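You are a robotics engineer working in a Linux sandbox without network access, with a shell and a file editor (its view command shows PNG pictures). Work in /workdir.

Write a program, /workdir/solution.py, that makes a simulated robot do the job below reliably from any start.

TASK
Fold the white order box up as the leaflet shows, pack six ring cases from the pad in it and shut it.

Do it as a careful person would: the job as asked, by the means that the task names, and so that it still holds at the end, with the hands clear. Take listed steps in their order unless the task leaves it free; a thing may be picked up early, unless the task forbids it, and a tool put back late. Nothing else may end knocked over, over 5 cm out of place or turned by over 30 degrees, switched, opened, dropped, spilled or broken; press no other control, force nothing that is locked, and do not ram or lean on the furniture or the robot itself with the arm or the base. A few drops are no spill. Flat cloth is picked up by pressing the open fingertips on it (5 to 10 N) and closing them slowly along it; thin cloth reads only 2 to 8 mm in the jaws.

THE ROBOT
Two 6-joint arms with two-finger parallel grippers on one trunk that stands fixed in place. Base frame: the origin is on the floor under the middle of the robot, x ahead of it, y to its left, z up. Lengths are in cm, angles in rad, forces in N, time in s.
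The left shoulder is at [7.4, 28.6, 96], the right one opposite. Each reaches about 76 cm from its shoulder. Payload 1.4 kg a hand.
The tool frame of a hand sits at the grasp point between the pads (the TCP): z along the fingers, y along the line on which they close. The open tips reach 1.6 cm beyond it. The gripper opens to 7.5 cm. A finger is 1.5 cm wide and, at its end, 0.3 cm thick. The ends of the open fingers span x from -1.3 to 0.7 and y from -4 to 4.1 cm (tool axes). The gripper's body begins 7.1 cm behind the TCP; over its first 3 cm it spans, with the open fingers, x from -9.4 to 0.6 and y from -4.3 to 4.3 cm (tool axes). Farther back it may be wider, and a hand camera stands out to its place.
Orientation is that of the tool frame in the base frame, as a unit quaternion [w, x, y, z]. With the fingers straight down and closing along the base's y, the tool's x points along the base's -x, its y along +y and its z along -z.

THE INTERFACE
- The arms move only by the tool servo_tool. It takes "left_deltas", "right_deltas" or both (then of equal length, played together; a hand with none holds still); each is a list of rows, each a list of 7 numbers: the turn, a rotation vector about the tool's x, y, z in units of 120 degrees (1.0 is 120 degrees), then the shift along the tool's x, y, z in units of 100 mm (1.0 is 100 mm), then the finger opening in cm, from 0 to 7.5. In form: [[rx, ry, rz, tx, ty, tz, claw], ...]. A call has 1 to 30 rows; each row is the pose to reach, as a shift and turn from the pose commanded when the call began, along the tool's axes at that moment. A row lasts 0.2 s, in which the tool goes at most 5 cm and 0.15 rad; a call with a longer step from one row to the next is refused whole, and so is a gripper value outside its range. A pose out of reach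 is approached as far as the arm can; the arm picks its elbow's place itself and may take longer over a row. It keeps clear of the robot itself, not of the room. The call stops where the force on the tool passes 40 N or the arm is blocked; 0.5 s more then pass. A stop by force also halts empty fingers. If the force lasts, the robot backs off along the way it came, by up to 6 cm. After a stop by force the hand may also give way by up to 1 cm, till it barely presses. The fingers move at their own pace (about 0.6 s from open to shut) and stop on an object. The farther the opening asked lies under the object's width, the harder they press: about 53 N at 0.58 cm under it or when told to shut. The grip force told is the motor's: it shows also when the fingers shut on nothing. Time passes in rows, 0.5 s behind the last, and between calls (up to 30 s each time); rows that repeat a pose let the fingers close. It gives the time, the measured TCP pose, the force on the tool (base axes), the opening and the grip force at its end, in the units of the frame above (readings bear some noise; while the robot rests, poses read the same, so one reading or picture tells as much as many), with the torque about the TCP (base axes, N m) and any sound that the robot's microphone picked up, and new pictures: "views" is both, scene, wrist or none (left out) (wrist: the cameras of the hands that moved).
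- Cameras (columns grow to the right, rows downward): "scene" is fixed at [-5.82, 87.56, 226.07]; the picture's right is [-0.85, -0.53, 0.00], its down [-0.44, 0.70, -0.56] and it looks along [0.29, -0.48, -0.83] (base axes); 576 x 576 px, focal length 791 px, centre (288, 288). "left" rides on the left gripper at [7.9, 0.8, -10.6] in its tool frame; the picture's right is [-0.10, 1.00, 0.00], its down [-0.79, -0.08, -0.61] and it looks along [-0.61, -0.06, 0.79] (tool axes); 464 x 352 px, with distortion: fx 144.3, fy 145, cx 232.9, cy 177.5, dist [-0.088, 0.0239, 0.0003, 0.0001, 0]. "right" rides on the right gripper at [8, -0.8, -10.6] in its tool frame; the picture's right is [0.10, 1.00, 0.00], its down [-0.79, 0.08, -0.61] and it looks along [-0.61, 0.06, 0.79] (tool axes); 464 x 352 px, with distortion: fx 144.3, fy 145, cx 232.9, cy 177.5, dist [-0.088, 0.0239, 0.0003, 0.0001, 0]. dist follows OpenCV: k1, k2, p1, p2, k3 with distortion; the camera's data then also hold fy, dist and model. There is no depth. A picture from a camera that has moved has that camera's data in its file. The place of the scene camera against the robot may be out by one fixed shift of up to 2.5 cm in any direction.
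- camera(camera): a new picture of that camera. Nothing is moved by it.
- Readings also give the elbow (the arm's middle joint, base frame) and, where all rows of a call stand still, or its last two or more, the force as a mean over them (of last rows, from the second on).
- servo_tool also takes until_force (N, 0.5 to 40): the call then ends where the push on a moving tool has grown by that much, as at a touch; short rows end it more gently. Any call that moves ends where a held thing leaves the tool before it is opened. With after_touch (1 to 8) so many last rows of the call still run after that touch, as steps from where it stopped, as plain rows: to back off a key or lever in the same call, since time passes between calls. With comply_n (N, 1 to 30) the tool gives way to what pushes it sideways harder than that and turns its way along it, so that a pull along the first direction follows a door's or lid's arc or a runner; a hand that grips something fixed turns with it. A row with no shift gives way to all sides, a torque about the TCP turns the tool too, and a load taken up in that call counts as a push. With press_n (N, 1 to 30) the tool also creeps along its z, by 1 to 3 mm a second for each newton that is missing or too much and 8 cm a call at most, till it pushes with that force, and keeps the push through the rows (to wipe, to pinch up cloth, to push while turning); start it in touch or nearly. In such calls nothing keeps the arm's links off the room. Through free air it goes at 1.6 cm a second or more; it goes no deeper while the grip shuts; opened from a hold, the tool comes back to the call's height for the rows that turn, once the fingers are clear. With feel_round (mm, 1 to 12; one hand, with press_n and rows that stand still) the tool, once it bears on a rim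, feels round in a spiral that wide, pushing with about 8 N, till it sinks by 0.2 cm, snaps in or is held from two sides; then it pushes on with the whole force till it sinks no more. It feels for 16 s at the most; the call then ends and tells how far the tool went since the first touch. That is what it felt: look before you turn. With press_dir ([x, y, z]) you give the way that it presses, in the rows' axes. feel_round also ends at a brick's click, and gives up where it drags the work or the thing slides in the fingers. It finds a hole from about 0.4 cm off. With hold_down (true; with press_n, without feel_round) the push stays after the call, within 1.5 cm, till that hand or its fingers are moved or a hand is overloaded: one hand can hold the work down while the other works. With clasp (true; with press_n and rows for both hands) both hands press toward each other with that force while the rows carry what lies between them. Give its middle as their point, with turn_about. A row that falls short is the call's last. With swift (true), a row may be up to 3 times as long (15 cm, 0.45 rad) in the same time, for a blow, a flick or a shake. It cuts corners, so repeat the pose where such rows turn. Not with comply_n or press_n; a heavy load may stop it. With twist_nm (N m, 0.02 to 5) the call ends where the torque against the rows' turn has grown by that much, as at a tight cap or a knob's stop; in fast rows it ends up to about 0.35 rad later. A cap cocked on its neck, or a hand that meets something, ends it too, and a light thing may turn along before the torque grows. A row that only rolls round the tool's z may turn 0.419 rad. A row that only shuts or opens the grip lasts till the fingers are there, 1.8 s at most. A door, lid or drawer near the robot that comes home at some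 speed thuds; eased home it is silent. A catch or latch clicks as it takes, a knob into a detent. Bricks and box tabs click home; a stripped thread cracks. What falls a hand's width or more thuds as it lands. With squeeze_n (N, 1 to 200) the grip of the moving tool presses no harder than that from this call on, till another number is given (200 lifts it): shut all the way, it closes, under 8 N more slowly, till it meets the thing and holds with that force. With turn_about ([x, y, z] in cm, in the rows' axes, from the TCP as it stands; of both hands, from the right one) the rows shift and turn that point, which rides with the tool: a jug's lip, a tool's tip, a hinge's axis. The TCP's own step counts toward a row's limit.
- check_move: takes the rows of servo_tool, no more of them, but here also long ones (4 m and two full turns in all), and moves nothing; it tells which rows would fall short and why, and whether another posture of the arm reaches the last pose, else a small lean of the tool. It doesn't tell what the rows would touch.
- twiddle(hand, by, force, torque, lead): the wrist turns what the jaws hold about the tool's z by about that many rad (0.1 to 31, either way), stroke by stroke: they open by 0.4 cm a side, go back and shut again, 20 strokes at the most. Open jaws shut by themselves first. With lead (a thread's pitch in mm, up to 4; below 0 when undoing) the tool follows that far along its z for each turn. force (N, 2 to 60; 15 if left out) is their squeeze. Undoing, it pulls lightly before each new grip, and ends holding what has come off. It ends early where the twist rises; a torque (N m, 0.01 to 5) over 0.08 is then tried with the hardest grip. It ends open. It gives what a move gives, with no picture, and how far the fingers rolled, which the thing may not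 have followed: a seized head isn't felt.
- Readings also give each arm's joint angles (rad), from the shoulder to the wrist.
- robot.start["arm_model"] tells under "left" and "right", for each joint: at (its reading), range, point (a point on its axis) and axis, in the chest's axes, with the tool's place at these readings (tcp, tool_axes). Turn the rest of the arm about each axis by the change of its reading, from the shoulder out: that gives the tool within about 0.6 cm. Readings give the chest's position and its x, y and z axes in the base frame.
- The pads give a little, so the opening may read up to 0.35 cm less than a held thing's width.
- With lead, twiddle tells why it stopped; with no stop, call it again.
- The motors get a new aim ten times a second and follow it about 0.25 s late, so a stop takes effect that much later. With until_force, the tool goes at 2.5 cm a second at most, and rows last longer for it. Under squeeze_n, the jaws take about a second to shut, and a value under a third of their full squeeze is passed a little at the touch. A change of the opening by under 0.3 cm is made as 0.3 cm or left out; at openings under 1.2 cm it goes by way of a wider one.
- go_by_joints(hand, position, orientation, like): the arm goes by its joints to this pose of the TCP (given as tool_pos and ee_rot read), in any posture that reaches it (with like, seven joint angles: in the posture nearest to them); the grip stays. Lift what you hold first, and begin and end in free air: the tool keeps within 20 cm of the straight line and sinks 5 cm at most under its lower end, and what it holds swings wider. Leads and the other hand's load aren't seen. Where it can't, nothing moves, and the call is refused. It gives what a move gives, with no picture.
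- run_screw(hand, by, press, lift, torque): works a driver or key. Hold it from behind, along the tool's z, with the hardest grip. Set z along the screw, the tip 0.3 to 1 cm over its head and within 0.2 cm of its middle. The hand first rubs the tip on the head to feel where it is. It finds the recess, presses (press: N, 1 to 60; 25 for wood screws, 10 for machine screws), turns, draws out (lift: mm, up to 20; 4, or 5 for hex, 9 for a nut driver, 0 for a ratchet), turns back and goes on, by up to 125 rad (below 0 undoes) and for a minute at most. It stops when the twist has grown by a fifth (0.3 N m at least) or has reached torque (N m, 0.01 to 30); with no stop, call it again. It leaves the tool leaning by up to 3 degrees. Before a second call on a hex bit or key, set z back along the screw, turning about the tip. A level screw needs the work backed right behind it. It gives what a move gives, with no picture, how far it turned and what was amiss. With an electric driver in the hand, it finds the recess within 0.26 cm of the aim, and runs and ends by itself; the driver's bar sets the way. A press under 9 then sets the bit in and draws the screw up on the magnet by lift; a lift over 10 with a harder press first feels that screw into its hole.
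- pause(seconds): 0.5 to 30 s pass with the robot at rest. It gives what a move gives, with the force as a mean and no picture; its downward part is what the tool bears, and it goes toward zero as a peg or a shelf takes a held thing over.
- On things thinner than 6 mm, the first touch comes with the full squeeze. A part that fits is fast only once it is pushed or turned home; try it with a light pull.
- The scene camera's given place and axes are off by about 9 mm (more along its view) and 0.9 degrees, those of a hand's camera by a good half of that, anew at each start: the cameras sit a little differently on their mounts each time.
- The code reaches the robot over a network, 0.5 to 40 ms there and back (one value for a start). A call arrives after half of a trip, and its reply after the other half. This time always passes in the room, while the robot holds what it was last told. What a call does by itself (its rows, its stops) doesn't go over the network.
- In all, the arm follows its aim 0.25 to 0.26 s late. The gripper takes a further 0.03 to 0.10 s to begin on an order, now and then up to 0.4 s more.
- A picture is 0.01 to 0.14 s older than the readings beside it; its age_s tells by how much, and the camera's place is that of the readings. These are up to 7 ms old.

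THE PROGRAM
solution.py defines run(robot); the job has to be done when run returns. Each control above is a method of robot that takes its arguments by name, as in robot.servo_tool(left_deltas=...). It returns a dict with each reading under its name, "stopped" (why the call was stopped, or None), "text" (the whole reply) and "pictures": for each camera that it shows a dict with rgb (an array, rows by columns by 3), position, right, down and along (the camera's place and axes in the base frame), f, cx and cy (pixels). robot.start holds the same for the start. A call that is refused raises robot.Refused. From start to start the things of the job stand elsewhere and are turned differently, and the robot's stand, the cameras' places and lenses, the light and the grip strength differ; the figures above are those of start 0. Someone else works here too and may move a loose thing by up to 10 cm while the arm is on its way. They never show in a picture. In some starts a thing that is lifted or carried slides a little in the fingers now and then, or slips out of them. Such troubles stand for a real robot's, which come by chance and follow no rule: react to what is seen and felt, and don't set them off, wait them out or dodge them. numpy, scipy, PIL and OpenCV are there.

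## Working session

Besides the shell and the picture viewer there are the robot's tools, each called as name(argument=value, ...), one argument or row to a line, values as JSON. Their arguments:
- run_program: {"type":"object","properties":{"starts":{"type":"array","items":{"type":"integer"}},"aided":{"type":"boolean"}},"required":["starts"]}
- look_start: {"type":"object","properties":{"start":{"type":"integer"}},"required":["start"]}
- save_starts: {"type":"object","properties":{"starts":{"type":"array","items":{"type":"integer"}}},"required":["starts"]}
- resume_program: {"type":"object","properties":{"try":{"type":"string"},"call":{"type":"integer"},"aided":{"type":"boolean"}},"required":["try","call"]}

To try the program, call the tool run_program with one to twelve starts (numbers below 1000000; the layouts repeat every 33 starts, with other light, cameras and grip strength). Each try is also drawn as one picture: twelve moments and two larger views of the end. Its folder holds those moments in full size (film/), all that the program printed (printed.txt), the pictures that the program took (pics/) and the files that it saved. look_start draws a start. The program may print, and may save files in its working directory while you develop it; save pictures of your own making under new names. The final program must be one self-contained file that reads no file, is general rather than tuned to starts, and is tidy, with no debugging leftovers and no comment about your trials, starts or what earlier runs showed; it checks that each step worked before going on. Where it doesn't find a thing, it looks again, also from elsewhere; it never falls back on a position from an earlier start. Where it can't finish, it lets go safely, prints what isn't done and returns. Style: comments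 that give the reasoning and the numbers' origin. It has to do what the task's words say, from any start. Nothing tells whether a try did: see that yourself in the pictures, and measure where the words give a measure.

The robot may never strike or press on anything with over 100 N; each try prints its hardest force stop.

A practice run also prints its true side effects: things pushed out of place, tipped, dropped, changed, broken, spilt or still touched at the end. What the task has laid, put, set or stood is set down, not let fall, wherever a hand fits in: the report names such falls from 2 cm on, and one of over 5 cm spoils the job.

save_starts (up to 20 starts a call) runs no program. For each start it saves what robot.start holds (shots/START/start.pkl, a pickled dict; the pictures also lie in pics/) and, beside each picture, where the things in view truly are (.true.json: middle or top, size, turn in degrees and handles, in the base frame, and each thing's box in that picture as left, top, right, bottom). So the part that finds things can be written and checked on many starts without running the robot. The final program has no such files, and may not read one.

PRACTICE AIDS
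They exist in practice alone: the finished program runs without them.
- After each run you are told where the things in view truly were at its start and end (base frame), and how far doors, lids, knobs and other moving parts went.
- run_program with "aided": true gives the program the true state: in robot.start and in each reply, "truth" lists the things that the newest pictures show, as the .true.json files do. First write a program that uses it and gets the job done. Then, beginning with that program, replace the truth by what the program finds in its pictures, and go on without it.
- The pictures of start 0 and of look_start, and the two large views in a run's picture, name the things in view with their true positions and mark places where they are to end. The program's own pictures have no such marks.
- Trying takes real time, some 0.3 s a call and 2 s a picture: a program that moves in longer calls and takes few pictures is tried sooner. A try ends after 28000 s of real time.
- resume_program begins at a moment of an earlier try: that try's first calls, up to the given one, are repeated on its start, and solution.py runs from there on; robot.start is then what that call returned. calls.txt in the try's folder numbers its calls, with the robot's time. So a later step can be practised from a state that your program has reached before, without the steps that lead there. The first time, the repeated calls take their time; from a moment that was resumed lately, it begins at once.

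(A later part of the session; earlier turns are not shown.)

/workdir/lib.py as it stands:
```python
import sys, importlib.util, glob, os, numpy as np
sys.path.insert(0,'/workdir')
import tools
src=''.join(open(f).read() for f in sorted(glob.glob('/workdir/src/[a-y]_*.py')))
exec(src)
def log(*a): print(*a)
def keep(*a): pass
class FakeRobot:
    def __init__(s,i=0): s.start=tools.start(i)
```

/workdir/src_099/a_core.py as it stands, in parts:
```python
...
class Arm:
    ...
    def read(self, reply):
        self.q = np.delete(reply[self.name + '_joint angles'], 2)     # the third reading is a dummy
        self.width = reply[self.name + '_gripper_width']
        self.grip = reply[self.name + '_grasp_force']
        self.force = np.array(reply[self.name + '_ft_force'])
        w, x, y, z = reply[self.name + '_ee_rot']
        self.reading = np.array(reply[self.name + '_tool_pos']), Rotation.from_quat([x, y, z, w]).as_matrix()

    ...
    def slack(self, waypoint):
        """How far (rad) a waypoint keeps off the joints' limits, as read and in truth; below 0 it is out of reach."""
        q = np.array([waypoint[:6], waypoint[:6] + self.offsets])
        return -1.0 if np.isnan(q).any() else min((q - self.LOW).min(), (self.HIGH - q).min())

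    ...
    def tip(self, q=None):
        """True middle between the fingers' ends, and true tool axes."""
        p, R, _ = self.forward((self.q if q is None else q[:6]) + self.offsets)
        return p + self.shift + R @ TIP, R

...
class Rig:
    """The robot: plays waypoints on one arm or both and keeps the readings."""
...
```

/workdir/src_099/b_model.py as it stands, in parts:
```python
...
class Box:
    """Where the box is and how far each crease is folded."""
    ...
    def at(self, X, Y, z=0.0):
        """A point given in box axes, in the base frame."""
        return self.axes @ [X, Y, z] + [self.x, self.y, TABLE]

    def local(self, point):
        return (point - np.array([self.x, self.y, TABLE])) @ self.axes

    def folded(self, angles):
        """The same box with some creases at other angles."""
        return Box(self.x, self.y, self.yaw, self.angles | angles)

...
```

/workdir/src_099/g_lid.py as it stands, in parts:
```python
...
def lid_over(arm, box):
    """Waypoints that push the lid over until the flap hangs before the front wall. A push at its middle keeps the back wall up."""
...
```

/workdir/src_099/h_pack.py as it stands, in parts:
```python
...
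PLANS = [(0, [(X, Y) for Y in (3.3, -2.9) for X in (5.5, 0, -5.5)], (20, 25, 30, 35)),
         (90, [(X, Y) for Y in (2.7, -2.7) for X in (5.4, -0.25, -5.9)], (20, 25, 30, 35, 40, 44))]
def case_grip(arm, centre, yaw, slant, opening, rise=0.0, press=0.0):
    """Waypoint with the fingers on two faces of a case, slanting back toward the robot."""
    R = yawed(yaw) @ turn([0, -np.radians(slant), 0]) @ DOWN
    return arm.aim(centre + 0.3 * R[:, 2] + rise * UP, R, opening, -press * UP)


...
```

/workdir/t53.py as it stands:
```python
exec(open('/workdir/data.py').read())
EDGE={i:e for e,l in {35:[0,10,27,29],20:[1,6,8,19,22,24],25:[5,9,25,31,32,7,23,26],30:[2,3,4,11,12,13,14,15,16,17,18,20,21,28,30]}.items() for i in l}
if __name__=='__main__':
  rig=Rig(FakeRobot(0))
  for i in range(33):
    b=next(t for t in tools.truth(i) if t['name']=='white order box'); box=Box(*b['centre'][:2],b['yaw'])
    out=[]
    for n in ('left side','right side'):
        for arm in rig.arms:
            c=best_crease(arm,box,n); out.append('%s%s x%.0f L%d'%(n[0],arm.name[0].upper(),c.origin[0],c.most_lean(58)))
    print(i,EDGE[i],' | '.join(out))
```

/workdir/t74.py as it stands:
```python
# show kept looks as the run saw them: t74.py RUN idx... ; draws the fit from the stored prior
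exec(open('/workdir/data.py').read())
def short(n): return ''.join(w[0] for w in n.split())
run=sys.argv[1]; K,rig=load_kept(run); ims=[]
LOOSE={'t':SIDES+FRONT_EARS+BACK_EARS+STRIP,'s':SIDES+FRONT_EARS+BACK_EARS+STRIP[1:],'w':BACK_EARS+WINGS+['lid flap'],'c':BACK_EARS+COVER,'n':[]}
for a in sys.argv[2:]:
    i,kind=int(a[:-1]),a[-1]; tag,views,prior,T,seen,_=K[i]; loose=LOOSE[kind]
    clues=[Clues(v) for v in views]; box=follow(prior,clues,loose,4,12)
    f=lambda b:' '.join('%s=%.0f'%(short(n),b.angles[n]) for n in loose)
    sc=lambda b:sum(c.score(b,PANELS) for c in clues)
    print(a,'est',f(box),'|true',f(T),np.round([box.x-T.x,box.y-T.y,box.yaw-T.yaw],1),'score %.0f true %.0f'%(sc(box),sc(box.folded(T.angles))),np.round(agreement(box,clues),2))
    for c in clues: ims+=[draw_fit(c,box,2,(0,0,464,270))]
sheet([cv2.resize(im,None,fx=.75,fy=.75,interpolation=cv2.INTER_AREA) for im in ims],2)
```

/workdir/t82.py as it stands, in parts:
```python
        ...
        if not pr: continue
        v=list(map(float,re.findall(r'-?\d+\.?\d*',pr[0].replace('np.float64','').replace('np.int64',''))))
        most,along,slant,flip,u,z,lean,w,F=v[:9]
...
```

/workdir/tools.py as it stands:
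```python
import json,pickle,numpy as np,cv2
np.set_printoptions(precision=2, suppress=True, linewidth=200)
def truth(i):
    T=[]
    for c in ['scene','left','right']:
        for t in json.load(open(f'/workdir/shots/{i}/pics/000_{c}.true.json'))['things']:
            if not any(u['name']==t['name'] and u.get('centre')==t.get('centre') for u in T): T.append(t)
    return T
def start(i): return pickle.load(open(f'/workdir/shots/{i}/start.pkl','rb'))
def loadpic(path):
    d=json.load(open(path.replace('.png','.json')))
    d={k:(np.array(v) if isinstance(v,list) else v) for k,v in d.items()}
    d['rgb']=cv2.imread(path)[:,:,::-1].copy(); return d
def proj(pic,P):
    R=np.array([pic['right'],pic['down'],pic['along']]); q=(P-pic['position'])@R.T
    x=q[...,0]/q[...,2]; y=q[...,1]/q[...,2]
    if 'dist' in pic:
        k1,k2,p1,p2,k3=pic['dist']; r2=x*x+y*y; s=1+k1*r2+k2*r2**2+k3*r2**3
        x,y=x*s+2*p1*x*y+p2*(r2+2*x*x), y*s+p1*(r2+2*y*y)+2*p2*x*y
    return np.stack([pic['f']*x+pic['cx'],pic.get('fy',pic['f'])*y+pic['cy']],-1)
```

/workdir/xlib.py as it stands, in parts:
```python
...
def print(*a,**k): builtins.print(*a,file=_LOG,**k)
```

```bash
cd /workdir && export OMP_NUM_THREADS=1 OPENBLAS_NUM_THREADS=1 && sed -i 's/tag,views,prior,T,seen,_=K\[i\]/tag,views,prior,T,seen=K[i][:5]/' t74.py && python3 t74.py 098_start69 37c 39c && cat src/c_wtrack.py
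```

```text
37c est lbe=95 rbe=92 bw=99 l=79 lf=59 |true lbe=91 rbe=91 bw=88 l=93 lf=86 [0.4 1.5 0. ] score 495 true 351 [  0.54 422.49]
39c est lbe=80 rbe=78 bw=90 l=90 lf=57 |true lbe=89 rbe=89 bw=88 l=95 lf=85 [ 0.3  0.9 -0.2] score 626 true 551 [  0.49 487.07]


# ------------------------------------------------------------------------------- following the box

def panel_edges(step=0.7):
    """For each panel, points along its rim and its crease as the blank lies flat: place, outward normal, is it cut."""
    edges = {}
    for name, (parent, point, axis, outline) in PANELS.items():
        rows = []
        for a, b in zip(outline, np.roll(outline, -1, 0)):
            count, normal = max(1, round(np.linalg.norm(b - a) / step)), unit([b[1] - a[1], a[0] - b[0]])
            for p in a + (b - a) * ((np.arange(count) + 0.5) / count)[:, None]:
                joined = [other for other in PANELS if other != name and within(PANELS[other][3], [p + 0.1 * normal])[0]]
                if joined in ([], [parent]):
                    rows.append([*p, CARD / 2, *normal, 0, not joined])
        if name == 'floor':                     # the two slots look like cut edges from above
            rows += [[s * X, -7.67, CARD / 2, 0, 1, 0, 2] for s in (1, -1) for X in np.arange(4.2, 7.2, step)]
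        edges[name] = np.array(rows, float)
    return edges


EDGES = panel_edges()
PATCH = 1.5                                     # the panels' faces are sampled this far apart
FACES = {name: spots[within(outline, spots)] for name, (*_, outline) in PANELS.items()
         for spots in [np.array(list(product(np.arange(-14.25, 15, PATCH), np.arange(-18, 33, PATCH), [CARD / 2])))]}
CHANCE = 0.3                                    # a pixel that looks less like an edge than this speaks against one
AREA = 1 / 25                                   # what a pixel of card counts, where a point on an edge counts 1
NUDGES = np.array(list(product((-1.5, 0, 1.5), repeat=2)))[:, None]       # pixels by which a camera's pose may err
BINS = 8                                        # directions in which a picture's edges are told apart
G0, G1, E0, E1 = 1.5, 1.0, 0.012, 0.037
B0, B1, F0, F1 = -0.4, 0.15, 3, 1.4
BR0, BR1, W0, W1, W2, SLIP, POS = 0.012, 0.04, 0.5, 2.0, 2.0, 0.04, 0.5


def with_children(names):
    names = set(names)
    for name, (parent, *_) in PANELS.items():
        if parent in names:
            names.add(name)
    return [name for name in PANELS if name in names]


def warmth_of(colour):
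    """How much redder than blue a picture is, given the logarithms of its colours less those of white.

    In light and in shade it is about 0 on the card and -0.07 on the table. The light's own colour varies over a picture.
    """
    warmth, green = colour @ np.float32([1, 0, -1]), colour @ np.float32([-0.5, 1, -0.5])
    for _ in range(3):
        cast = (warmth + 0.07 * (warmth < -0.035))[::4, ::4]
        plain = np.float32((abs(cast) < 0.023) & (abs(green) < 0.06)[::4, ::4] & (colour[::4, ::4, 1] > -0.9))
        cast = cv2.GaussianBlur(cast * plain, (0, 0), 12) / (cv2.GaussianBlur(plain, (0, 0), 12) + 0.02)
        warmth -= cv2.resize(cast, warmth.shape[::-1])
    return np.where(green > 0.06, -0.07, warmth)          # the pad and the floor are green


class Clues:
    """How much each pixel of a picture looks like card, and like an edge of it.

    There is a layer for each direction of a plain edge, and a last one for the brown of a cut face.
    """

    def __init__(self, view, farthest=60):
        def peaks(strength, floor, full):
            strongest = cv2.dilate(strength.max(0), np.ones((5, 5)))
            return (strength / (strongest + 0.002)) ** 2 * np.clip((strongest - floor) / (full - floor), 0, 1)

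        self.view = view
        rgb = view.rgb.astype(np.float32)
        grey, light = rgb.mean(2), rgb.min(2)
        white = np.percentile(grey, 90)
        smooth = cv2.GaussianBlur(np.log(rgb + 0.1 * white), (0, 0), 0.9)
        colour = smooth - np.median(smooth[light >= np.percentile(light, 88)], 0)
        warmth = warmth_of(colour)
        # Card in shade is as dark as the table, and only its warmth sets it off.
        channels = np.dstack([smooth / 3 ** 0.5, G0 * cv2.GaussianBlur(np.clip(warmth, -0.08, 0.01), (0, 0), G1)])
        x, y = (cv2.Sobel(channels, -1, *order, scale=1 / 8) for order in ((1, 0), (0, 1)))
        xx, xy, yy = (cv2.Sobel(channels[..., :3], -1, *order, scale=1 / 4) for order in ((2, 0), (1, 1), (0, 2)))
        energy = []
        for c, s in np.float32([cos(np.arange(BINS) * 180 / BINS), sin(np.arange(BINS) * 180 / BINS)]).T:
            # An edge is a step, or the dark line of a gap, or both.
            step, line = x * c + y * s, np.maximum(0, xx * c * c + 2 * xy * c * s + yy * s * s)
            energy += [np.sqrt(step ** 2 @ np.float32([1] * 4) + line ** 2 @ np.float32([1.4] * 3))]
        brown = cv2.morphologyEx(smooth @ np.float32([1, -0.4, -0.6]), cv2.MORPH_TOPHAT, np.ones((9, 9)))
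        # The hands, which are black, say nothing either way.
        dark = (grey < 0.33 * white) & (np.ptp(cv2.blur(colour, (5, 5)), axis=2) < 0.16)
        dark = cv2.morphologyEx(np.uint8(dark), cv2.MORPH_OPEN, np.ones((7, 7)))
        self.clear = 1 - cv2.dilate(dark, np.ones((7, 7))).astype(np.float32)
        self.clear[:3] = self.clear[-3:] = self.clear[:, :3] = self.clear[:, -3:] = 0
        likeness = np.concatenate([peaks(np.array(energy), E0, E1), peaks(brown[None], BR0, BR1)])
        self.layers = ((likeness - CHANCE) * self.clear).astype(np.float32)
        self.widened = np.array([cv2.blur(cv2.dilate(layer, np.ones((5, 5))), (3, 3)) for layer in self.layers])
        card = np.clip(warmth / 0.0175 + 2, -1, 1) * (warmth > -0.3) * self.clear         # a blue case may hide card
        # The leaflet, the wall and a patch of sun look like card too: a likeness counts where it is light, before the table.
        x, y = view.on_table()
        self.card = np.minimum(card, POS * np.clip((colour[..., 1] - B0) / B1, 0, 1) * (x < farthest) * (abs(y) < 80))

    def covered(self, box, names):
        """Which pixels these panels cover."""
        mask, poses = np.zeros(self.card.shape, np.uint8), box.panel_poses()
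        for name in names:
            rim = self.view.project(RIMS[name] @ poses[name][0].T + poses[name][1])
            cv2.fillPoly(mask, [np.int32(np.clip(rim, -3000, 3000) * 8)], 1, shift=3)
        return mask

    def expected(self, box, names):
        """The points of these panels' edges that should show: place, normal in the picture, layer, weight and panel."""
        view, poses, parts = self.view, box.panel_poses(), []
        for name in names:
            (R, t), rows = poses[name], EDGES[name]
            parent = PANELS[name][0]
            # A crease shows where one of its two panels is turned away, or as a ridge.
            inside = [(view.p - poses[n][1]) @ poses[n][0][:, 2] > 0 for n in (name, parent or name)]
            if all(inside) or not any(inside) and box.angles[name] < 50:
                rows = rows[rows[:, 6] > 0]
            parts.append(np.column_stack([rows[:, :3] @ R.T + t, rows[:, 3:6] @ R.T, np.broadcast_to(R[:, 2], (len(rows), 3)),
                                          rows[:, 6], np.full(len(rows), list(PANELS).index(name))]))
        points, out, face, cut, panel = np.split(np.concatenate(parts), [3, 6, 9, 10], 1)
        sight = view.p - points
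        sight /= np.linalg.norm(sight, axis=1)[:, None]
        # Where the cut face is turned away, the edge is the rim of the face toward the camera.
        hidden = np.clip(1 - 4 * (sight * out).sum(1) * cut[:, 0], 0, 1)
        points = points + CARD / 2 * face * (np.sign((sight * face).sum(1)) * hidden)[:, None]
        shows = sight @ view.R[:, 2] < -0.35
        for name, (R, t) in poses.items():
            if R[2, 2] < 0.995 or (R @ PANELS[name][1] + t)[2] > TABLE + 1:           # what lies flat hides nothing
                local, eye = (points - t) @ R - CARD / 2 * UP, (view.p - t) @ R - CARD / 2 * UP
                share = local[:, 2] / (local[:, 2] - eye[2] + 1e-9)
                behind = (share > 0) & (share < 1) & (abs(local[:, 2]) > 0.2)
                if behind.any():
                    shows[behind] &= ~within(PANELS[name][3], (local + share[:, None] * (eye - local))[behind])
        here, ahead, beside = view.project(points + [0 * face, 0.1 * np.cross(face, out), CARD * face])
        length = np.linalg.norm(ahead - here, axis=1) + 1e-9
        normal = (ahead - here)[:, ::-1] * [-1, 1] / length[:, None]
        width = abs(((beside - here) * normal).sum(1)) * (hidden == 0) * (cut[:, 0] == 1)       # of the cut face, in pixels
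        width *= np.clip(F0 * (sight * out).sum(1) - F1, 0, 1)        # its brown fades when it is seen aslant
        plain, brown = np.flatnonzero(shows & (width < W1)), np.flatnonzero(shows & (width > W0))
        both = np.r_[plain, brown]
        layer = np.r_[np.round(np.arctan2(normal[plain, 1], normal[plain, 0]) / np.pi * BINS) % BINS, [BINS] * len(brown)]
        weight = np.clip(length[both] * 2, 0.2, 1) * np.r_[np.where(cut[plain, 0], 1, 0.5), np.minimum(W2, 1.5 * (width[brown] - W0))]
        return points[both], normal[both], layer, weight, panel[both, 0].astype(int)

    def at(self, uv, layer, rough=False):
        """The evidence at these pixels."""
        _, height, width = self.layers.shape
        uv = np.clip(uv, 0, [width - 1, height - 1])
        uv[..., 1] += height * layer
        layers = self.widened if rough else self.layers
        return sample(layers.reshape(-1, width), uv.reshape(-1, *uv.shape[-2:])).reshape(uv.shape[:-1])

    def score(self, box, names, taken=0):
        """The evidence for these panels: for their edges, and for their faces where no others have `taken` the pixels."""
        points, _, layer, weight, _ = self.expected(box, names)
        faces = AREA * self.card[self.covered(box, names) > taken].sum()
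        if not len(points):
            return faces
        return faces + (self.at(self.view.project(points) + NUDGES, layer) @ weight - SLIP * np.hypot(*NUDGES.T)[0] * weight.sum()).max()


def slide_to_fit(box, clues, reach, swing, step):
    """Try the box at shifts of up to `reach` and turns of up to `swing`. Gives distinct places, the best first."""
    shifts = np.array([(x, y, 0) for x, y in product(np.arange(-reach, reach + 1e-6, step), repeat=2)])
    turns = np.linspace(-swing, swing, 2 * int(np.ceil(swing / step / 4)) + 1)
    scores = np.zeros((len(turns), len(shifts)))
    spots = np.concatenate([FACES[name] @ R.T + t + PATCH * np.r_[[0 * UP], R.T[:2]][:, None]
                            for name, (R, t) in box.panel_poses().items()], 1)
    for clue in clues:
        points, normal, layer, weight, _ = clue.expected(box, PANELS)
        if not len(points):
            continue
        uv = clue.view.project(spots)
        area = AREA * np.minimum(abs(np.linalg.det(np.stack(uv[1:] - uv[0], 1))), 150)
        # Edges aside, no face lies where the table shows, and no card shows just outside the outline.
        on_table, on_card = (cv2.blur(np.maximum(0, sign * clue.card), (3, 3)) for sign in (-1, 1))
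        left, right = sample(clue.covered(box, PANELS), clue.view.project(points) + [3 * normal, -3 * normal])
        outward = 3 * normal * (right - left.astype(int))[:, None]
        for row, angle in zip(scores, turns):
            turned = (np.r_[points, spots[0]] - box.at(0, 0)) @ yawed(angle).T + box.at(0, 0)
            edges, faces = np.split(clue.view.project(turned + shifts[:, None]), [len(points)], 1)
            row += (clue.at(edges, layer, step > 0.5) @ weight - sample(on_table, faces) @ area -
                    OUT * sample(on_card, edges + outward) @ (weight * (left != right)))
    for _ in range(3):
        i, j = np.unravel_index(np.argmax(scores), scores.shape)
        scores[:, np.linalg.norm(shifts - shifts[j], axis=1) < 2.5 * step] = -np.inf
        yield box.moved(box.x + shifts[j, 0], box.y + shifts[j, 1], box.yaw + turns[i])


def refine(box, clues, loose, span):
    """One least-squares step toward the edges within `span` pixels. The cameras may give a little, as their poses err."""
    names, count = list(PANELS), 3 + len(loose)
    poses, size = box.panel_poses(), count + 6 * len(clues)
    spread = np.r_[2, 2, 0.1, [0.15] * len(loose), [*[np.radians(0.35)] * 3, *[0.15] * 3] * len(clues)]
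    A, b = np.diag(spread ** -2.0), np.zeros(size)
    for i, clue in enumerate(clues):
        view, own = clue.view, slice(count + 6 * i, count + 6 * i + 6)
        points, normal, layer, weight, panel = clue.expected(box, names)
        if not len(points):
            continue
        uv, s = view.project(points), np.arange(-span, span + 0.1, 0.25)
        profile = clue.at(uv + s[:, None, None] * normal, layer) - 0.15 * (s[:, None] / span) ** 2
        peak = np.maximum(0, profile - profile.max(0) + 0.15)
        found = s @ peak / peak.sum(0)
        weight = weight * (profile.max(0) > 0.1) * (abs(found) < span - 0.3) / (1 + (found / (0.35 * span)) ** 2) / 1.5 ** 2
        motions = np.zeros((size, len(points), 3))
        motions[:2], motions[2] = np.eye(3)[:2, None], np.cross(UP, points - box.at(0, 0))
        for motion, name in zip(motions[3:], loose):
            (R, t), (_, point, axis, _) = poses[name], PANELS[name]
            moved = np.isin(panel, [names.index(n) for n in with_children([name])])
            motion[moved] = np.cross(R @ axis, points[moved] - R @ point - t)
        motions[own] = [*-np.cross(np.eye(3)[:, None], points - view.p), *-np.eye(3)[:, None].repeat(len(points), 1)]
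        J = ((view.project(points + 1e-3 * motions) - uv) * normal).sum(2) / 1e-3
        A += J * weight @ J.T
        b += J @ (weight * found)
        b[own] -= view.nudge / spread[own] ** 2
    step = np.linalg.solve(A, b)
    box.x, box.y, box.yaw = box.x + step[0], box.y + step[1], box.yaw + np.degrees(step[2])
    for name, change in zip(loose, np.degrees(step[3:])):
        box.angles[name] += change
    for clue, own in zip(clues, step[count:].reshape(-1, 6)):
        clue.view.R, clue.view.p = turn(own[:3]) @ clue.view.R, clue.view.p + own[3:]
        clue.view.nudge += own


def agreement(box, clues, names=PANELS):
    """The share of the expected edges that the pictures show, and how many points that rests on."""
    total = count = 0
    for clue in clues:
        points, _, layer, weight, _ = clue.expected(box, names)
        if len(points):
            uv = clue.view.project(points)
            total += clue.at(uv, layer) @ weight
            count += sample(clue.clear, uv[None])[0] @ weight
    return total / max(count, 1) + CHANCE, count


def fold_to_fit(box, clues, name, loose):
    """The score and the box for the best angles of one crease and of the loose creases beyond it."""
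    def folded(angle):
        if name == 'wall top':                  # the soft crease beyond this stiff one gives first, and rests at 74 at most
            return box.folded({name: max(0, angle - 74), 'inner wall': min(angle, 74)})
        return box.folded({name: angle})

    beyond = [n for n in with_children([name])[1:] if n in loose and n != 'inner wall']
    own = [n for n in with_children([name]) if n not in with_children(beyond)]
    taken = [clue.covered(box, [n for n in PANELS if n not in with_children([name])]) for clue in clues]
    before = box.angles[name] + box.angles['inner wall'] * (name == 'wall top')
    least = -24 if 'ear' in name else -1
    most = 98 if name in SIDES + ['front wall', 'back wall'] else 135 if name == 'wall top' else 110
    angles = np.arange((before - least) % STEP_A + least, most, STEP_A)
    scores = np.array([sum(clue.score(guess, own, mask) for clue, mask in zip(clues, taken)) for guess in map(folded, angles)])
    scores -= np.interp(abs(angles - before), [0, 20, 120], [0, P1, P2])          # what doesn't show stays as it was
    peaks = np.flatnonzero(scores == maximum_filter1d(scores, 5))
    fits = []
    peaks = peaks[np.argsort(-scores[peaks])]
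    for i in {*peaks[:2], np.argmin(abs(angles - before))} if beyond else peaks[:1]:
        total, guess = scores[i], folded(angles[i])
        for child in beyond:
            if not any(child in with_children([other])[1:] for other in beyond):
                score, guess = fold_to_fit(guess, clues, child, loose)
                total += score
        fits += [(total, guess)]
    return max(fits, key=lambda fit: fit[0])


STEP_A, P1, P2, OUT = 4, 2, 6, 1.5


def follow(box, clues, loose, reach, swing):
    """The box as pictures show it: near where it was, with the `loose` creases at any angle."""
    def score(guess):
        return sum(clue.score(guess, PANELS) for clue in clues)

    fits = []
    for _ in range(2):                          # a wrong angle may have drawn the box aside the first time
        rough = next(slide_to_fit(box, clues, reach, swing, max(0.8, reach / 10)))
        guesses = list(slide_to_fit(rough, clues, 1.4, 2.8, 0.35))
        for guess, span in product(guesses, (3, 2.5)):
            refine(guess, clues, [], span)
        for guess in sorted(guesses, key=score, reverse=True):
            for name in loose:
                if not any(name in with_children([other])[1:] for other in loose):
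                    guess = fold_to_fit(guess, clues, name, loose)[1]
            for span in (3, 3, 2.5, 2):
                refine(guess, clues, loose, span)
            fits += [(score(guess), agreement(guess, clues)[0], guess)]
            _, share, best = max(fits, key=lambda fit: fit[0])
            if share > SURE:
                return best
        box = box.moved(best.x, best.y, best.yaw).folded(best.angles)
    return best


SURE = 0.58
```

View /workdir/tmp/a.png

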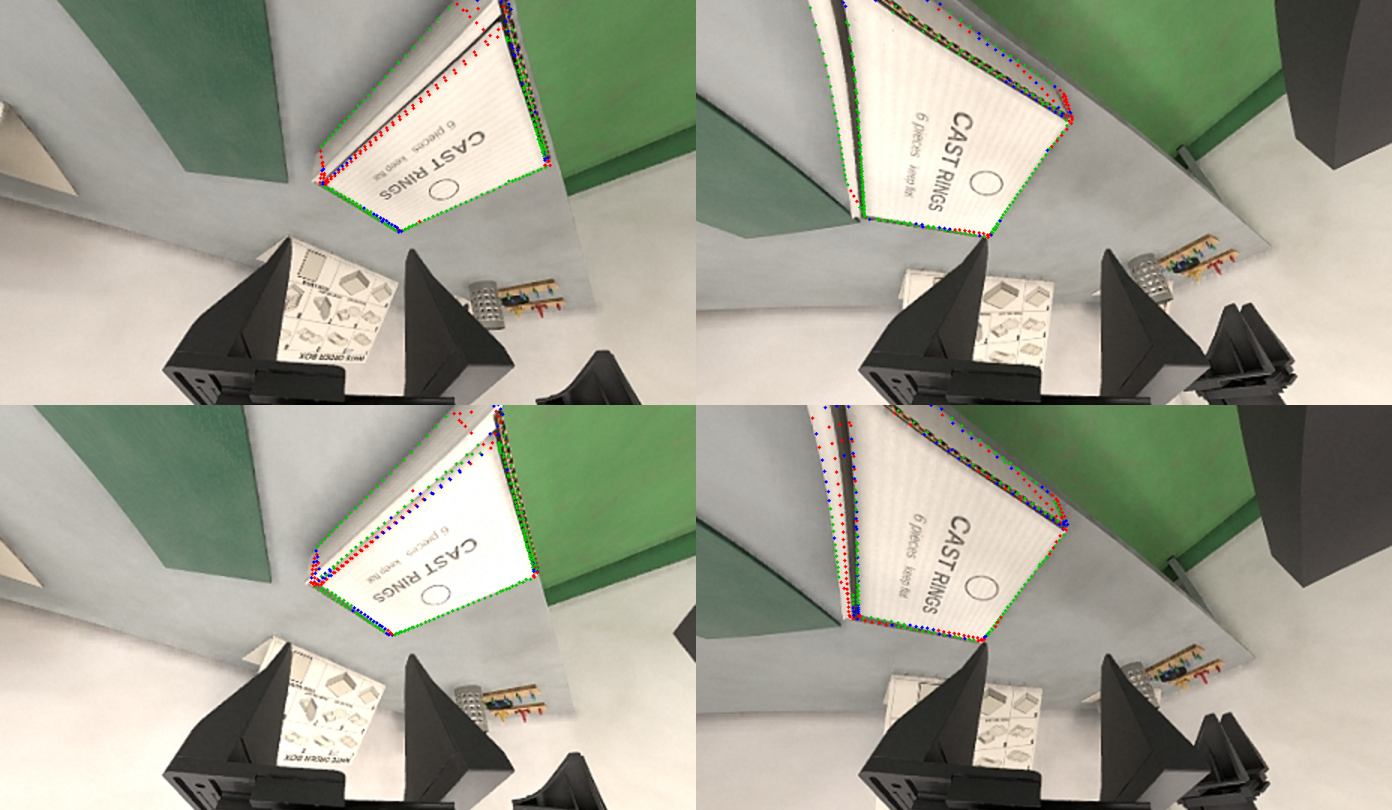

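```bash
cd /workdir && for f in runs/09[3-9]_start*/log.txt; do awk -v f=$f '/shut_lid/{s=1} s&&/ see | BAD /{print substr(f,6,12), $2, $3, $9,$10,$11,$12,$13,$14}' $f; done | cut -c1-110; grep -n "def outlooks" -A32 src/c_xsurvey.py
```

```text
094_start41/ BAD 0.46/597 0.3 0.1 -0.2 bw=49? l=49 lf=41(36)
094_start41/ BAD 0.41/594 0.3 0.1 -0.2 bw=49? l=49 lf=41(36)
094_start41/ BAD 0.41/1193 0.3 0.1 -0.0 bw=51? l=48? lf=39(36)
094_start41/ BAD 0.25/135 -20.1 0.3 -4.0 bw=94? l=94? lf=74(36)
094_start41/ BAD 0.45/1196 0.4 0.1 -0.1 bw=52? l=48? lf=38
094_start41/ BAD 0.21/398 -0.1 18.9 10.2 bw=100? l=35? lf=-0(36)
094_start41/ BAD 0.44/1182 0.3 -0.1 -0.0 bw=50? l=48 lf=38
094_start41/ BAD 0.36/595 0.3 0.0 0.1 bw=49? l=49 lf=37
094_start41/ BAD 0.39/1162 0.3 -0.0 0.0 bw=49? l=49? lf=37
094_start41/ BAD 0.18/276 -11.3 0.2 0.6 bw=90? l=87? lf=90(36)
096_start69/ see 0.48/598 0.1 0.1 -0.4 bw=49 l=44 lf=43(40)
096_start69/ BAD 0.38/545 0.3 0.0 -0.8 bw=47? l=44 lf=40
096_start69/ see 0.45/541 0.3 0.0 -0.8 bw=47? l=44 lf=40
096_start69/ BAD 0.34/1157 0.2 0.0 -0.7 bw=48? l=45 lf=42
096_start69/ BAD 0.34/1161 0.2 0.0 -0.7 bw=48? l=45 lf=42
096_start69/ see 0.42/407 0.3 0.1 0.4 bw=85 l=78 lf=-3(-7)
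096_start69/ see 0.41/368 0.3 0.4 0.4 bw=89? l=74(77) lf=-2(-7)
096_start69/ see 0.51/737 0.3 1.1 0.2 bw=98? l=64(77) lf=-4(-7)
096_start69/ see 0.49/378 0.3 0.9 -0.2 bw=93(86) l=70(78) lf=-3(-7)
096_start69/ see 0.50/318 0.3 0.9 -0.5 bw=97? l=66(78) lf=-5
096_start69/ see 0.52/670 0.3 0.2 -0.4 bw=87? l=77 lf=-4(-7)
096_start69/ see 0.50/406 0.4 1.1 0.1 bw=97(86) l=67(78) lf=-5(-7)
096_start69/ see 0.47/339 0.4 0.8 -0.1 bw=96? l=67(78) lf=-3(-7)
096_start69/ see 0.49/746 0.4 1.0 0.0 bw=96? l=67(78) lf=-5(-7)
096_start72/ see 0.47/425 0.5 -0.1 -0.7 bw=85(89) l=92 lf=88
096_start74/ see 0.48/481 0.6 -0.0 -0.2 bw=84(88) l=94 lf=82?
096_start76/ see 0.45/424 0.2 1.0 0.2 bw=94(88) l=85(94) lf=61(86)
096_start83/ see 0.45/512 0.6 1.0 -1.2 bw=93(89) l=87(93) lf=62?
096_start87/ BAD 0.33/423 0.4 -0.2 0.2 bw=89? l=90(50) lf=73(61)
096_start87/ BAD 0.40/422 0.4 -0.2 0.2 bw=89? l=90(50) lf=73(61)
096_start87/ see 0.45/462 0.4 0.0 0.1 bw=40? l=43? lf=63?
096_start87/ BAD 0.36/1016 0.4 0.0 0.2 bw=40? l=43? lf=63?
096_start87/ BAD 0.35/1017 0.4 0.0 0.2 bw=40? l=43? lf=63?
096_start87/ see 0.46/422 0.7 -0.0 0.2 bw=90(45) l=90(47) lf=70(60)
096_start87/ BAD 0.31/555 0.9 0.9 -1.6 bw=53? l=37? lf=70(60)
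096_start87/ BAD 0.26/385 5.1 15.9 -5.2 bw=93? l=90? lf=78(60)
096_start87/ BAD 0.37/568 0.6 0.1 -0.4 bw=53? l=35? lf=69(60)
096_start87/ BAD 0.23/308 5.2 16.8 -12.8 bw=89? l=94? lf=90(60)
096_start87/ BAD 0.33/515 0.5 0.1 0.1 bw=44? l=42? lf=61
096_start87/ BAD 0.24/513 5.3 15.7 -7.8 bw=79? l=47? lf=22(60)
096_start87/ see 0.44/607 0.6 -0.2 0.1 bw=42? l=38? lf=65(60)
096_start87/ BAD 0.29/583 0.7 0.6 0.8 bw=45(37) l=31(38) lf=61
096_start87/ BAD 0.21/453 5.6 16.5 -15.7 bw=65(37) l=67(38) lf=96(60)
096_start91/ BAD 0.20/605 -0.1 7.5 -2.9 bw=34(45) l=63(20) lf=46(72)
096_start91/ BAD 0.33/591 0.3 0.1 -0.8 bw=42(45) l=19 lf=80(72)
096_start91/ BAD 0.21/569 1.4 17.6 -17.2 bw=40? l=38(20) lf=104(72)
096_start91/ BAD 0.21/570 1.4 17.6 -17.2 bw=40? l=38(20) lf=104(72)
096_start91/ BAD 0.23/580 1.3 17.2 -15.9 bw=46? l=33(20) lf=95?
096_start91/ BAD 0.24/577 1.3 17.2 -15.9 bw=46? l=33(20) lf=95?
096_start91/ BAD 0.31/423 1.0 0.4 -1.6 bw=35(41) l=7(18) lf=51(69)
096_start91/ BAD 0.33/409 1.1 0.4 -0.9 bw=38(41) l=4(18) lf=57(69)
096_start91/ BAD 0.28/489 0.3 0.2 -3.8 bw=30(41) l=20 lf=64(69)
096_start91/ BAD 0.38/500 0.6 0.2 -1.3 bw=38 l=11(18) lf=77(69)
096_start91/ BAD 0.34/906 0.6 0.3 -1.0 bw=37(41) l=14(18) lf=69
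096_start91/ BAD 0.38/931 0.8 0.2 -1.0 bw=35(41) l=7(18) lf=55(69)
096_start91/ see 0.43/563 0.2 0.1 -1.2 bw=35(46) l=28(21) lf=79(72)
096_start91/ BAD 0.40/565 0.2 -0.2 -1.1 bw=30? l=38? lf=59(72)
096_start91/ BAD 0.21/426 2.3 17.1 -10.3 bw=66? l=110? lf=52(72)
096_start91/ BAD 0.35/619 0.1 0.6 -1.2 bw=40(46) l=28(21) lf=73
096_start91/ BAD 0.24/619 0.1 0.6 -1.2 bw=40(46) l=28(21) lf=73
096_start91/ BAD 0.40/542 0.2 0.0 -1.6 bw=35? l=29(21) lf=56?
096_start91/ BAD 0.37/542 0.2 0.0 -1.6 bw=35? l=29(21) lf=56?
096_start91/ BAD 0.31/504 0.2 0.5 -5.0 bw=35(46) l=28(21) lf=66(72)
096_start91/ BAD 0.17/473 5.0 16.8 -21.0 bw=24(46) l=1(21) lf=55(72)
096_start91/ BAD 0.38/486 0.2 0.0 -0.9 bw=29(46) l=22? lf=80?
096_start91/ BAD 0.22/426 1.9 17.0 -9.7 bw=42(46) l=85? lf=15?
098_start109 see 0.54/454 -0.0 0.4 -0.1 bw=89 l=91 lf=66?
098_start113 BAD 0.38/511 0.5 0.5 -0.7 bw=91? l=88(93) lf=70(87)
098_start113 BAD 0.38/511 0.5 0.5 -0.7 bw=91? l=88(93) lf=70(87)
098_start113 BAD 0.38/499 0.4 0.1 -0.6 bw=89 l=90(93) lf=70(87)
098_start113 BAD 0.30/503 0.4 1.0 -0.6 bw=95(88) l=84(93) lf=64(87)
098_start113 see 0.42/1016 0.4 0.4 -0.8 bw=85(88) l=93 lf=66(87)
098_start116 see 0.54/387 0.7 1.1 -0.7 bw=92(88) l=86(94) lf=58(86)
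098_start66/ see 0.45/474 0.5 -0.1 -0.6 bw=89 l=91(94) lf=68(86)
098_start67/ see 0.44/413 0.6 1.4 -0.8 bw=98(88) l=81(94) lf=62(86)
098_start69/ see 0.52/437 0.4 1.5 0.1 bw=99(88) l=79(93) lf=59(86)
098_start69/ see 0.48/476 0.3 0.9 -0.2 bw=90(88) l=90(95) lf=57(85)
098_start77/ see 0.53/395 0.5 1.2 -0.5 bw=98(88) l=79(94) lf=60(86)
098_start77/ see 0.46/465 0.5 0.8 -0.4 bw=93(88) l=86(95) lf=58(85)
098_start91/ see 0.47/415 0.6 1.5 -0.8 bw=99(88) l=79(94) lf=59(86)
098_start91/ see 0.50/434 0.5 1.1 -1.2 bw=93(88) l=85(95) lf=59?
098_start95/ see 0.47/441 0.6 1.2 -0.3 bw=95(88) l=85(94) lf=61?
25:def outlooks(rig, arm, box, names):
26-    """Pairs of waypoints that show these panels, raised or flat, and the floor. The best pair comes first.
27-
28-    From one place two angles of a crease can look the same, so the two lie apart, most of all across the box.
29-    """
30-    points = np.concatenate([shape.rim([*names, 'floor']) for shape in (box, box.folded(dict.fromkeys(names, 0)))])
31-    middle = np.r_[(points.min(0) + points.max(0))[:2] / 2, TABLE]
32-    tips, rim = [middle + shift for shift in product(range(-12, 13, 4), range(-21, 8, 7), (13, 15.5, 18))], box.rim()
33-    tips = [tip for tip in tips if tip[0] > rig.nearest and (np.linalg.norm((rim - tip)[rim[:, 2] > tip[2] - 2.5, :2], axis=1) > 12).all()]
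34-    options = [(tip, arm.aim(tip, arm.facing(tip, pitch) @ yawed(roll), OPEN)) for tip in tips
35-               for pitch in (-15, 0, 15, 30) for roll in (-30, 0, 30)]
36-    tips, poses = map(np.array, zip(*need([(tip, w) for tip, w in options if arm.slack(w) > 0.1], 'a place to look from')))
37-    seen = np.array([in_sight(arm, w, points) for w in poses], np.float32)
38-    alone = seen.mean(1) - 0.004 * np.linalg.norm(tips - middle, axis=1) - 0.05 * abs(poses[:, 5])
39-    baseline = np.minimum(abs((tips[:, None] - tips) @ box.axes) / 8, 1) @ [0.6, 0.3, 0]
40-    merit = alone[:, None] + alone + seen @ seen.T / len(points) * (baseline - 0.75)
41-    while merit.max() > 0:
42-        pair = list(np.unravel_index(merit.argmax(), merit.shape))
43-        blocked = [i for i in pair if not rig.clear(arm, [poses[i]])]
44-        for i in blocked or pair:
45-            used = np.linalg.norm(tips - tips[i], axis=1) < (1 if blocked else 4.5)
46-            merit[used] = merit[:, used] = 0
47-        if not blocked:
48-            yield sorted(poses[pair], key=lambda w: abs(w - arm.sent).sum())
49-
50-
51-def locate_blank(rig):
52-    """The blank's rough place: from the scene camera, or else from a hand's camera at several places."""
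53-    def views():
54-        yield rig.view()
55-        for arm in rig.arms:
56-            yield from (overview(rig, arm, np.array([40, y * arm.side, TABLE + 19])) for y in (-35, -15, 5))
57-            rig.park(arm)
```

```bash
cd /workdir && export OMP_NUM_THREADS=1 OPENBLAS_NUM_THREADS=1 && cat t83.py | head -30; cat t86.py; cat mock2.py | head -80
```

```text
exec(open('/workdir/lib.py').read())
import re,pickle
def state(run, call):
    best=None
    with open('/workdir/runs/%s/states.pkl'%run,'rb') as f:
        while True:
            try: n,st=pickle.load(f)
            except EOFError: break
            if n<=call: best=st
    return best
rig=Rig(FakeRobot(0)); st=state('096_start77',138)
for a,v in zip(rig.arms,st['arms']): a.offsets,a.shift,a.mount=v[:3]
box=Box(*st['box']); print(box.x,box.y,box.yaw)
for n in SIDES:
  for c in creases(rig.left,box,n): print(n,c.along,c.flip,c.origin.round(1),c.most_lean(50),round(c.arm.slack(c.hover()),2),c.hover().round(2), c.pose(0,.6,0,0)[5].round(2), Crease(c.arm,box.moved(41,14,8),n,c.flip,c.along).pose(0,8.6,0,0).round(2)[3:6])
import sys, io, numpy as np
from mock import S, Robot
R=Robot(29); S._LOG=io.StringIO(); S.save_state=lambda:None; S.report=lambda *a:None; rig=S.Rig(R); rig.edge=33.5; rig.park(*rig.arms)
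for x,y,yaw in ((40,14,0),(41.5,14,0),(41.5,17,0),(40,17,-16),(43,17,-8),(41.5,17,8)):
    out=[]
    for step in (S.start_lid,S.raise_back,S.packing_plan,lambda r,b:S.packing_plan(r,b.moved(b.x+.7,b.y+1,b.yaw)),S.shut_lid):
        box=S.Box(x,y,yaw,S.LOCKED|{'lid flap':70,'left lid wing':90,'right lid wing':90,'left back ear':95,'right back ear':95})
        try: step(S.Rehearsal(rig,0.3),box); out+=['ok']
        except S.OutOfReach as e: out+=[str(e)[4:14]]
    print(x,y,yaw,out)
box=S.Box(41.5,17,0)
for heading in (0,45,90):
  for slant in (20,30,40,45):
    print(heading,slant,[S.case_grip(rig.right,box.at(X,Y,1.6),heading,slant,5,r)[2:6].round(2).tolist() for X,Y,r in ((5.9,3.4,7),(5.9,3.4,0))])
"""logic test: python3 mock2.py STARTS ; ideal mechanics, no vision"""
import sys, time, numpy as np
from mock import S, Robot, tools
from t53 import EDGE
import io
def patch(i,R):
    T=tools.truth(i); b=next(t for t in T if t['name']=='white order box')
    cases=[(np.array(t['centre']),t['yaw']) for t in T if t['name']=='ring case']; inside=[]
    (cx,cy),(w,h),a=S.cv2.minAreaRect(np.array([c[0][:2] for c in cases],np.float32))
    pad=S.cv2.boxPoints(((cx,cy),(25,15.6) if w>h else (15.6,25),a))
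    def survey(rig): rig.edge=EDGE[i]-1.5; return S.Box(*b['centre'][:2],(b['yaw']+90)%360-90)
    S.TRUE['box']=S.Box(0,0,0); S.survey=survey; S.find_pad=lambda *a: pad; S.keep=lambda *a: None; S.report=lambda *a: None; S.save_state=lambda: None
    S.Job.fit=lambda self,*a: (self.box,0.6); S.Rig.view=lambda *a: None
    S.Job.cases_in=lambda self,view: (inside,list(cases))
    S.holds_case=lambda arm: True
    def after(name,f):
        orig=ORIG.setdefault(name,getattr(S,name))
        def g(rig,*a,**k):
            r=orig(rig,*a,**k)
            if not isinstance(rig,S.Rehearsal): f(rig,*a,**k)
            return r
        g.__name__=name; setattr(S,name,g)
    after('lift',lambda rig,box,name: box.angles.update({name:max(box.angles[name],0.6*(S.best_crease(rig,box,name,S.Crease.pinching,20).most_lean(S.Crease.pinching,50)-10))}))
    after('roll_onto',lambda rig,box,name: box.angles.update({name:22}))
    after('fold_ear',lambda rig,box,name: box.angles.update({S.PANELS[name][0]:62} if box.angles['front wall']<75 else {}))
    def lock(rig,box): box.angles.update(S.LOCKED)
    after('lock_front',lock)
    after('pick_case',lambda rig,c,*a: cases.remove(next(k for k in cases if k[0] is c)) if False else cases.pop([k[0] is c for k in cases].index(True)))
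    after('set_case',lambda rig,c,*a: inside.append((c,0)))
    def shut(rig,box): box.angles.update({'back wall':90,'lid':90})
    after('shut_lid',shut)
ORIG={}
for i in map(int,sys.argv[1:]):
    R=Robot(i); patch(i,R); S._LOG=io.StringIO(); t=time.time(); S.run(R)
    text=S._LOG.getvalue(); open('/workdir/tmp/mock/%d.txt'%i,'w').write(text)
    places=[l.split('->')[1].strip() for l in text.split('\n') if l.startswith('place')]
    print(i,'e',EDGE[i],'cpu %.0f t %.0f checks %d'%(time.time()-t,R.r['t'],R.checks),'cannot',text.count('cannot'),'|'.join(' '.join('%.0f'%float(v) for v in p.split()) for p in places),flush=True)
```

```bash
cd /workdir && export OMP_NUM_THREADS=1 OPENBLAS_NUM_THREADS=1 && cat > t88.py <<'EOF'
exec(open('/workdir/lib.py').read())
import re,pickle
def state(run, call):
    best=None
    with open('/workdir/runs/%s/states.pkl'%run,'rb') as f:
        while True:
            try: n,st=pickle.load(f)
            except EOFError: break
            if n<=call: best=st
    return best
rig=Rig(FakeRobot(0)); st=state('098_start80',729)
for a,v in zip(rig.arms,st['arms']): a.offsets,a.shift,a.mount=v[:3]
box=Box(*st['box']); print(box.x,box.y,box.yaw,box.angles['back wall'],box.angles['lid'], rig.left.offsets.round(2))
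for b in (box, box.folded({'back wall':0,'lid':0})):
    for w in lid_over(rig.left,b)[:6]: print(round(rig.left.slack(w),2), w[:6].round(2), b.local(rig.left.tip(w)[0]).round(1) if not np.isnan(w).any() else '')
rig=Rig(FakeRobot(0)); st=state('098_start98',690)
for a,v in zip(rig.arms,st['arms']): a.offsets,a.shift,a.mount=v[:3]
print(rig.right.offsets.round(2))
for x,y,yaw in ((41,14.68,0),(41.3,14.9,1),(41.8,15.6,1),(40,14.9,1),(40,15.9,0),(41,15,-5),(41,15,5)):
    b=Box(x,y,yaw)
    print(x,y,yaw,[[max(round(min(rig.right.slack(case_grip(rig.right,b.at(*p,1.6),yaw+h,s,5,r)) for r in (0,7)),2) for s in sl) for p in pl] for h,pl,sl in PLANS])
EOF
python3 t88.py | sed 's/np.float64//g; s/[()]//g'
```

```text
41.58728503461857 16.487294635132102 -5.977909908212959 34.897311375208226 3.6296502323013686 [ 0.   -0.01  0.01  0.04  0.04 -0.01]
0.4 [-0.57  0.6   1.32  1.1   1.04 -0.57] [ 0.  29.6 15.3]
0.01 [-0.64  1.06  0.92  1.49  0.78 -0.76] [ 0.  28.1  9.8]
0.24 [-0.57  0.89  1.24  1.26  0.75 -0.66] [-0.  23.6  9.3]
0.23 [-0.54  0.82  1.29  1.27  0.73 -0.62] [-0.  21.8 11.6]
0.23 [-0.51  0.76  1.33  1.26  0.73 -0.59] [-0.  20.5 12.9]
0.25 [-0.49  0.71  1.37  1.25  0.72 -0.55] [-0.  19.2 14.1]
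0.44 [-0.62  0.71  1.28  1.06  1.04 -0.63] [-0.  32.5 12. ]
0.06 [-0.68  1.32  0.74  1.44  0.79 -0.81] [ 0.  31.   1.2]
0.33 [-0.61  1.14  1.13  1.17  0.77 -0.72] [-0.  26.5  0.7]
0.29 [-0.61  1.08  1.16  1.21  0.75 -0.71] [ 0.  25.8  3.2]
0.25 [-0.59  0.98  1.19  1.25  0.75 -0.69] [ 0.  24.7  6.7]
0.23 [-0.56  0.88  1.25  1.27  0.74 -0.65] [-0.  23.1  9.7]
[-0.01  0.01  0.    0.01 -0.01 -0.01]
41 14.68 0 [[-1.0, -1.0, 0.26, 0.33, 0.65, 0.8], [0.3, 0.74, 1.03, 0.67, 1.01, 1.11]]
41.3 14.9 1 [[-1.0, -1.0, 0.26, 0.28, 0.63, 0.81], [0.2, 0.7, 1.0, 0.61, 0.97, 1.09]]
41.8 15.6 1 [[-1.0, -1.0, 0.09, 0.13, 0.55, 0.78], [0.0, 0.63, 0.94, 0.52, 0.91, 1.09]]
40 14.9 1 [[-1.0, -1.0, 0.32, 0.39, 0.69, 0.82], [0.36, 0.78, 1.05, 0.7, 1.01, 1.1]]
40 15.9 0 [[-1.0, -1.0, 0.1, 0.26, 0.59, 0.76], [0.29, 0.73, 1.0, 0.68, 1.01, 1.12]]
41 15 -5 [[-1.0, -1.0, -1.0, 0.24, 0.55, 0.68], [0.41, 0.78, 1.02, 0.77, 1.06, 1.17]]
41 15 5 [[-1.0, -0.13, 0.42, 0.32, 0.69, 0.89], [0.04, 0.66, 0.99, 0.5, 0.92, 1.05]]
```

```bash
cd /workdir; grep -h -o '"name": "[^"]*pad[^"]*"' -r shots/0/pics/*.true.json | sort | uniq -c; cat src/c_xsurvey.py | sed -n 1,24p; sed -n 57,140p src/c_xsurvey.py
```

```text
# -------------------------------------------------------------------------------------------- survey

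CAMERA, CAMERA_AXIS = np.array([7.9, 0, -10.6]), np.array([-0.61, 0, 0.79])       # in tool axes


def overview(rig, arm, point, pitch=0):
    """A view from over a point, or from as near to it as the arm gets. The camera sees what is under the fingers."""
    back = unit((arm.tip(arm.PARK)[0] - point) * [1, 1, 0])
    options = sorted(product(range(0, 30, 3), range(0, 50, 8)), key=lambda option: 3 * option[0] + option[1])
    ways = ([arm.aim(point + pull * back, arm.facing(point + pull * back, pitch + more), OPEN)] for pull, more in options)
    rig.travel(arm, *need(rig.first_clear(arm, ways), 'a place to look from'))
    return rig.view(arm)


def in_sight(arm, waypoint, points):
    """Which points the hand's camera would have in its picture, above the fingers or beside them."""
    tip, R = arm.tip(waypoint)
    local = (points - tip) @ R + TIP - CAMERA
    right, down = np.array([local[:, 1], local @ np.cross(CAMERA_AXIS, [0, 1, 0])]) / np.maximum(local @ CAMERA_AXIS, 1e-3)
    return (abs(right) < 1.45) & (down > -1.2) & (down < np.clip(0.9 * abs(right) - 0.45, -0.17, 0.4))


            rig.park(arm)

    for view in views():
        box, share = find_blank(view)
        if share > (0.7 if view.arm else 0.6):
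            return box
    raise Trouble('the flat box is not to be seen')


def survey_poses(arm, box, count):
    """Waypoints that show the blank from as different wrist postures as the arm allows."""
    options, middle = [], box.at(0, 3)
    middle += [max(0, 41 - middle[0]), min(0, arm.root[1] + 45 - middle[1]), 0]      # toward where the arm is free
    for y, distance, heading, pitch, slant in product((-13, -3, 7), (26, 31, 36), (-80, -40, 0, 40, 80),
                                                      (-15, 0, 20), (-20, 0, 20)):
        target = middle + [-3, y, 0]
        R = arm.facing(target, pitch) @ turn(np.radians([slant, 0, 0])) @ yawed(heading)
        tip = target - R @ (distance * CAMERA_AXIS + CAMERA - TIP)
        x, y, z = tip - middle                  # low over the blank, or on the robot's side of it
        if 8 < z < 20 and tip[0] > 29 and x < 8 and y < 17 and arm.slack(arm.aim(tip, R, OPEN)) > 0.1:
            options.append(arm.aim(tip, R, OPEN))
    options = np.array(need(options, 'the flat box'))
    chosen = [np.argmin(abs(options[:, 4:6] - [np.pi / 2, 0]).sum(1))]
    while len(chosen) < count:
        apart = np.linalg.norm((options[:, None, :6] - options[chosen, :6]) * [1, 1, 1, 1.5, 1.5, 0.6], axis=2)
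        chosen.append(np.argmax(apart.min(1)))
    return sorted(options[chosen], key=lambda w: w[5])


def touch_blank(rig, arm, box):
    """Press the shut fingers on the blank, which shows their true height. Gives the joint angles there."""
    def way(spot, pitch):
        R = arm.facing(spot, pitch)
        return ([arm.aim(spot + z * UP, R, 0) for z in (8, 3, 1.5, 0.8, 0.3)] +
                [arm.aim(spot, R, 0, -f * UP) for f in (0, 4, 8, 10, 10)])

    spots = [box.at(X, Y, CARD) for X, Y in product((-7, 0, 7), (-16.5, -11, -4, 4, 17, 25))]
    spots = sorted((p for p in spots if p[0] > rig.edge + 4), key=lambda p: abs(np.linalg.norm(p - arm.root) - 42))
    down = rig.first_clear(arm, (way(spot, pitch) for pitch in (0, 15, 30) for spot in spots[:4]))
    if not down:
        return []
    rig.travel(arm, down[0])
    touches = [(arm, arm.q)] if rig.move(arm, *down[1:]) else []
    rig.fly(arm, *down[3::-1])
    return touches


def survey(rig):
    """Find the flat blank and the table's edge, and calibrate both arms on the blank, whose shape is known.

    The hands stand some degrees off their readings, and the card is to be pinched to a millimetre.
    """
    for _ in range(3):
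        rig.park(*rig.arms)
        box, sightings, touches, views = locate_blank(rig), [], [], []
        for arm in rig.arms:
            rig.park(*rig.arms)
            views += [rig.view(arm)]
            for w in survey_poses(arm, box, 8):
                if rig.clear(arm, [w]):
                    rig.travel(arm, w)
                    views += [rig.view(arm)]
            for _ in range(2):                  # pictures that show little of the blank fit once the arm is known
                for view in views:
                    if view not in dict(sightings):
                        found = fit_flat(view, find_blank(view, box)[0]) or fit_flat(view, box)
                        sightings += [(view, found)] if found else []
                misfits, _ = calibrate(rig, box, sightings, touches)
                sightings = [sighting for sighting, misfit in zip(sightings, misfits) if misfit < 8]
                for view in views:
                    view.settle()
            rig.edge = table_edge(views)
            touches += touch_blank(rig, arm, box)
        misfits, strain = calibrate(rig, box, sightings, touches)
        counts = [sum(view.arm is arm for view, _ in sightings) for arm in rig.arms]
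        log('survey', counts, len(touches), misfits.round(), strain, 'edge', rig.edge)
        keep('survey', views, box)
        # Pictures that don't agree, or errors larger than arms have, mean that the blank was moved in between.
        if min(counts) >= 5 and strain < 4.5:
            return box
    raise Trouble('the arms could not be calibrated on the flat box')
```

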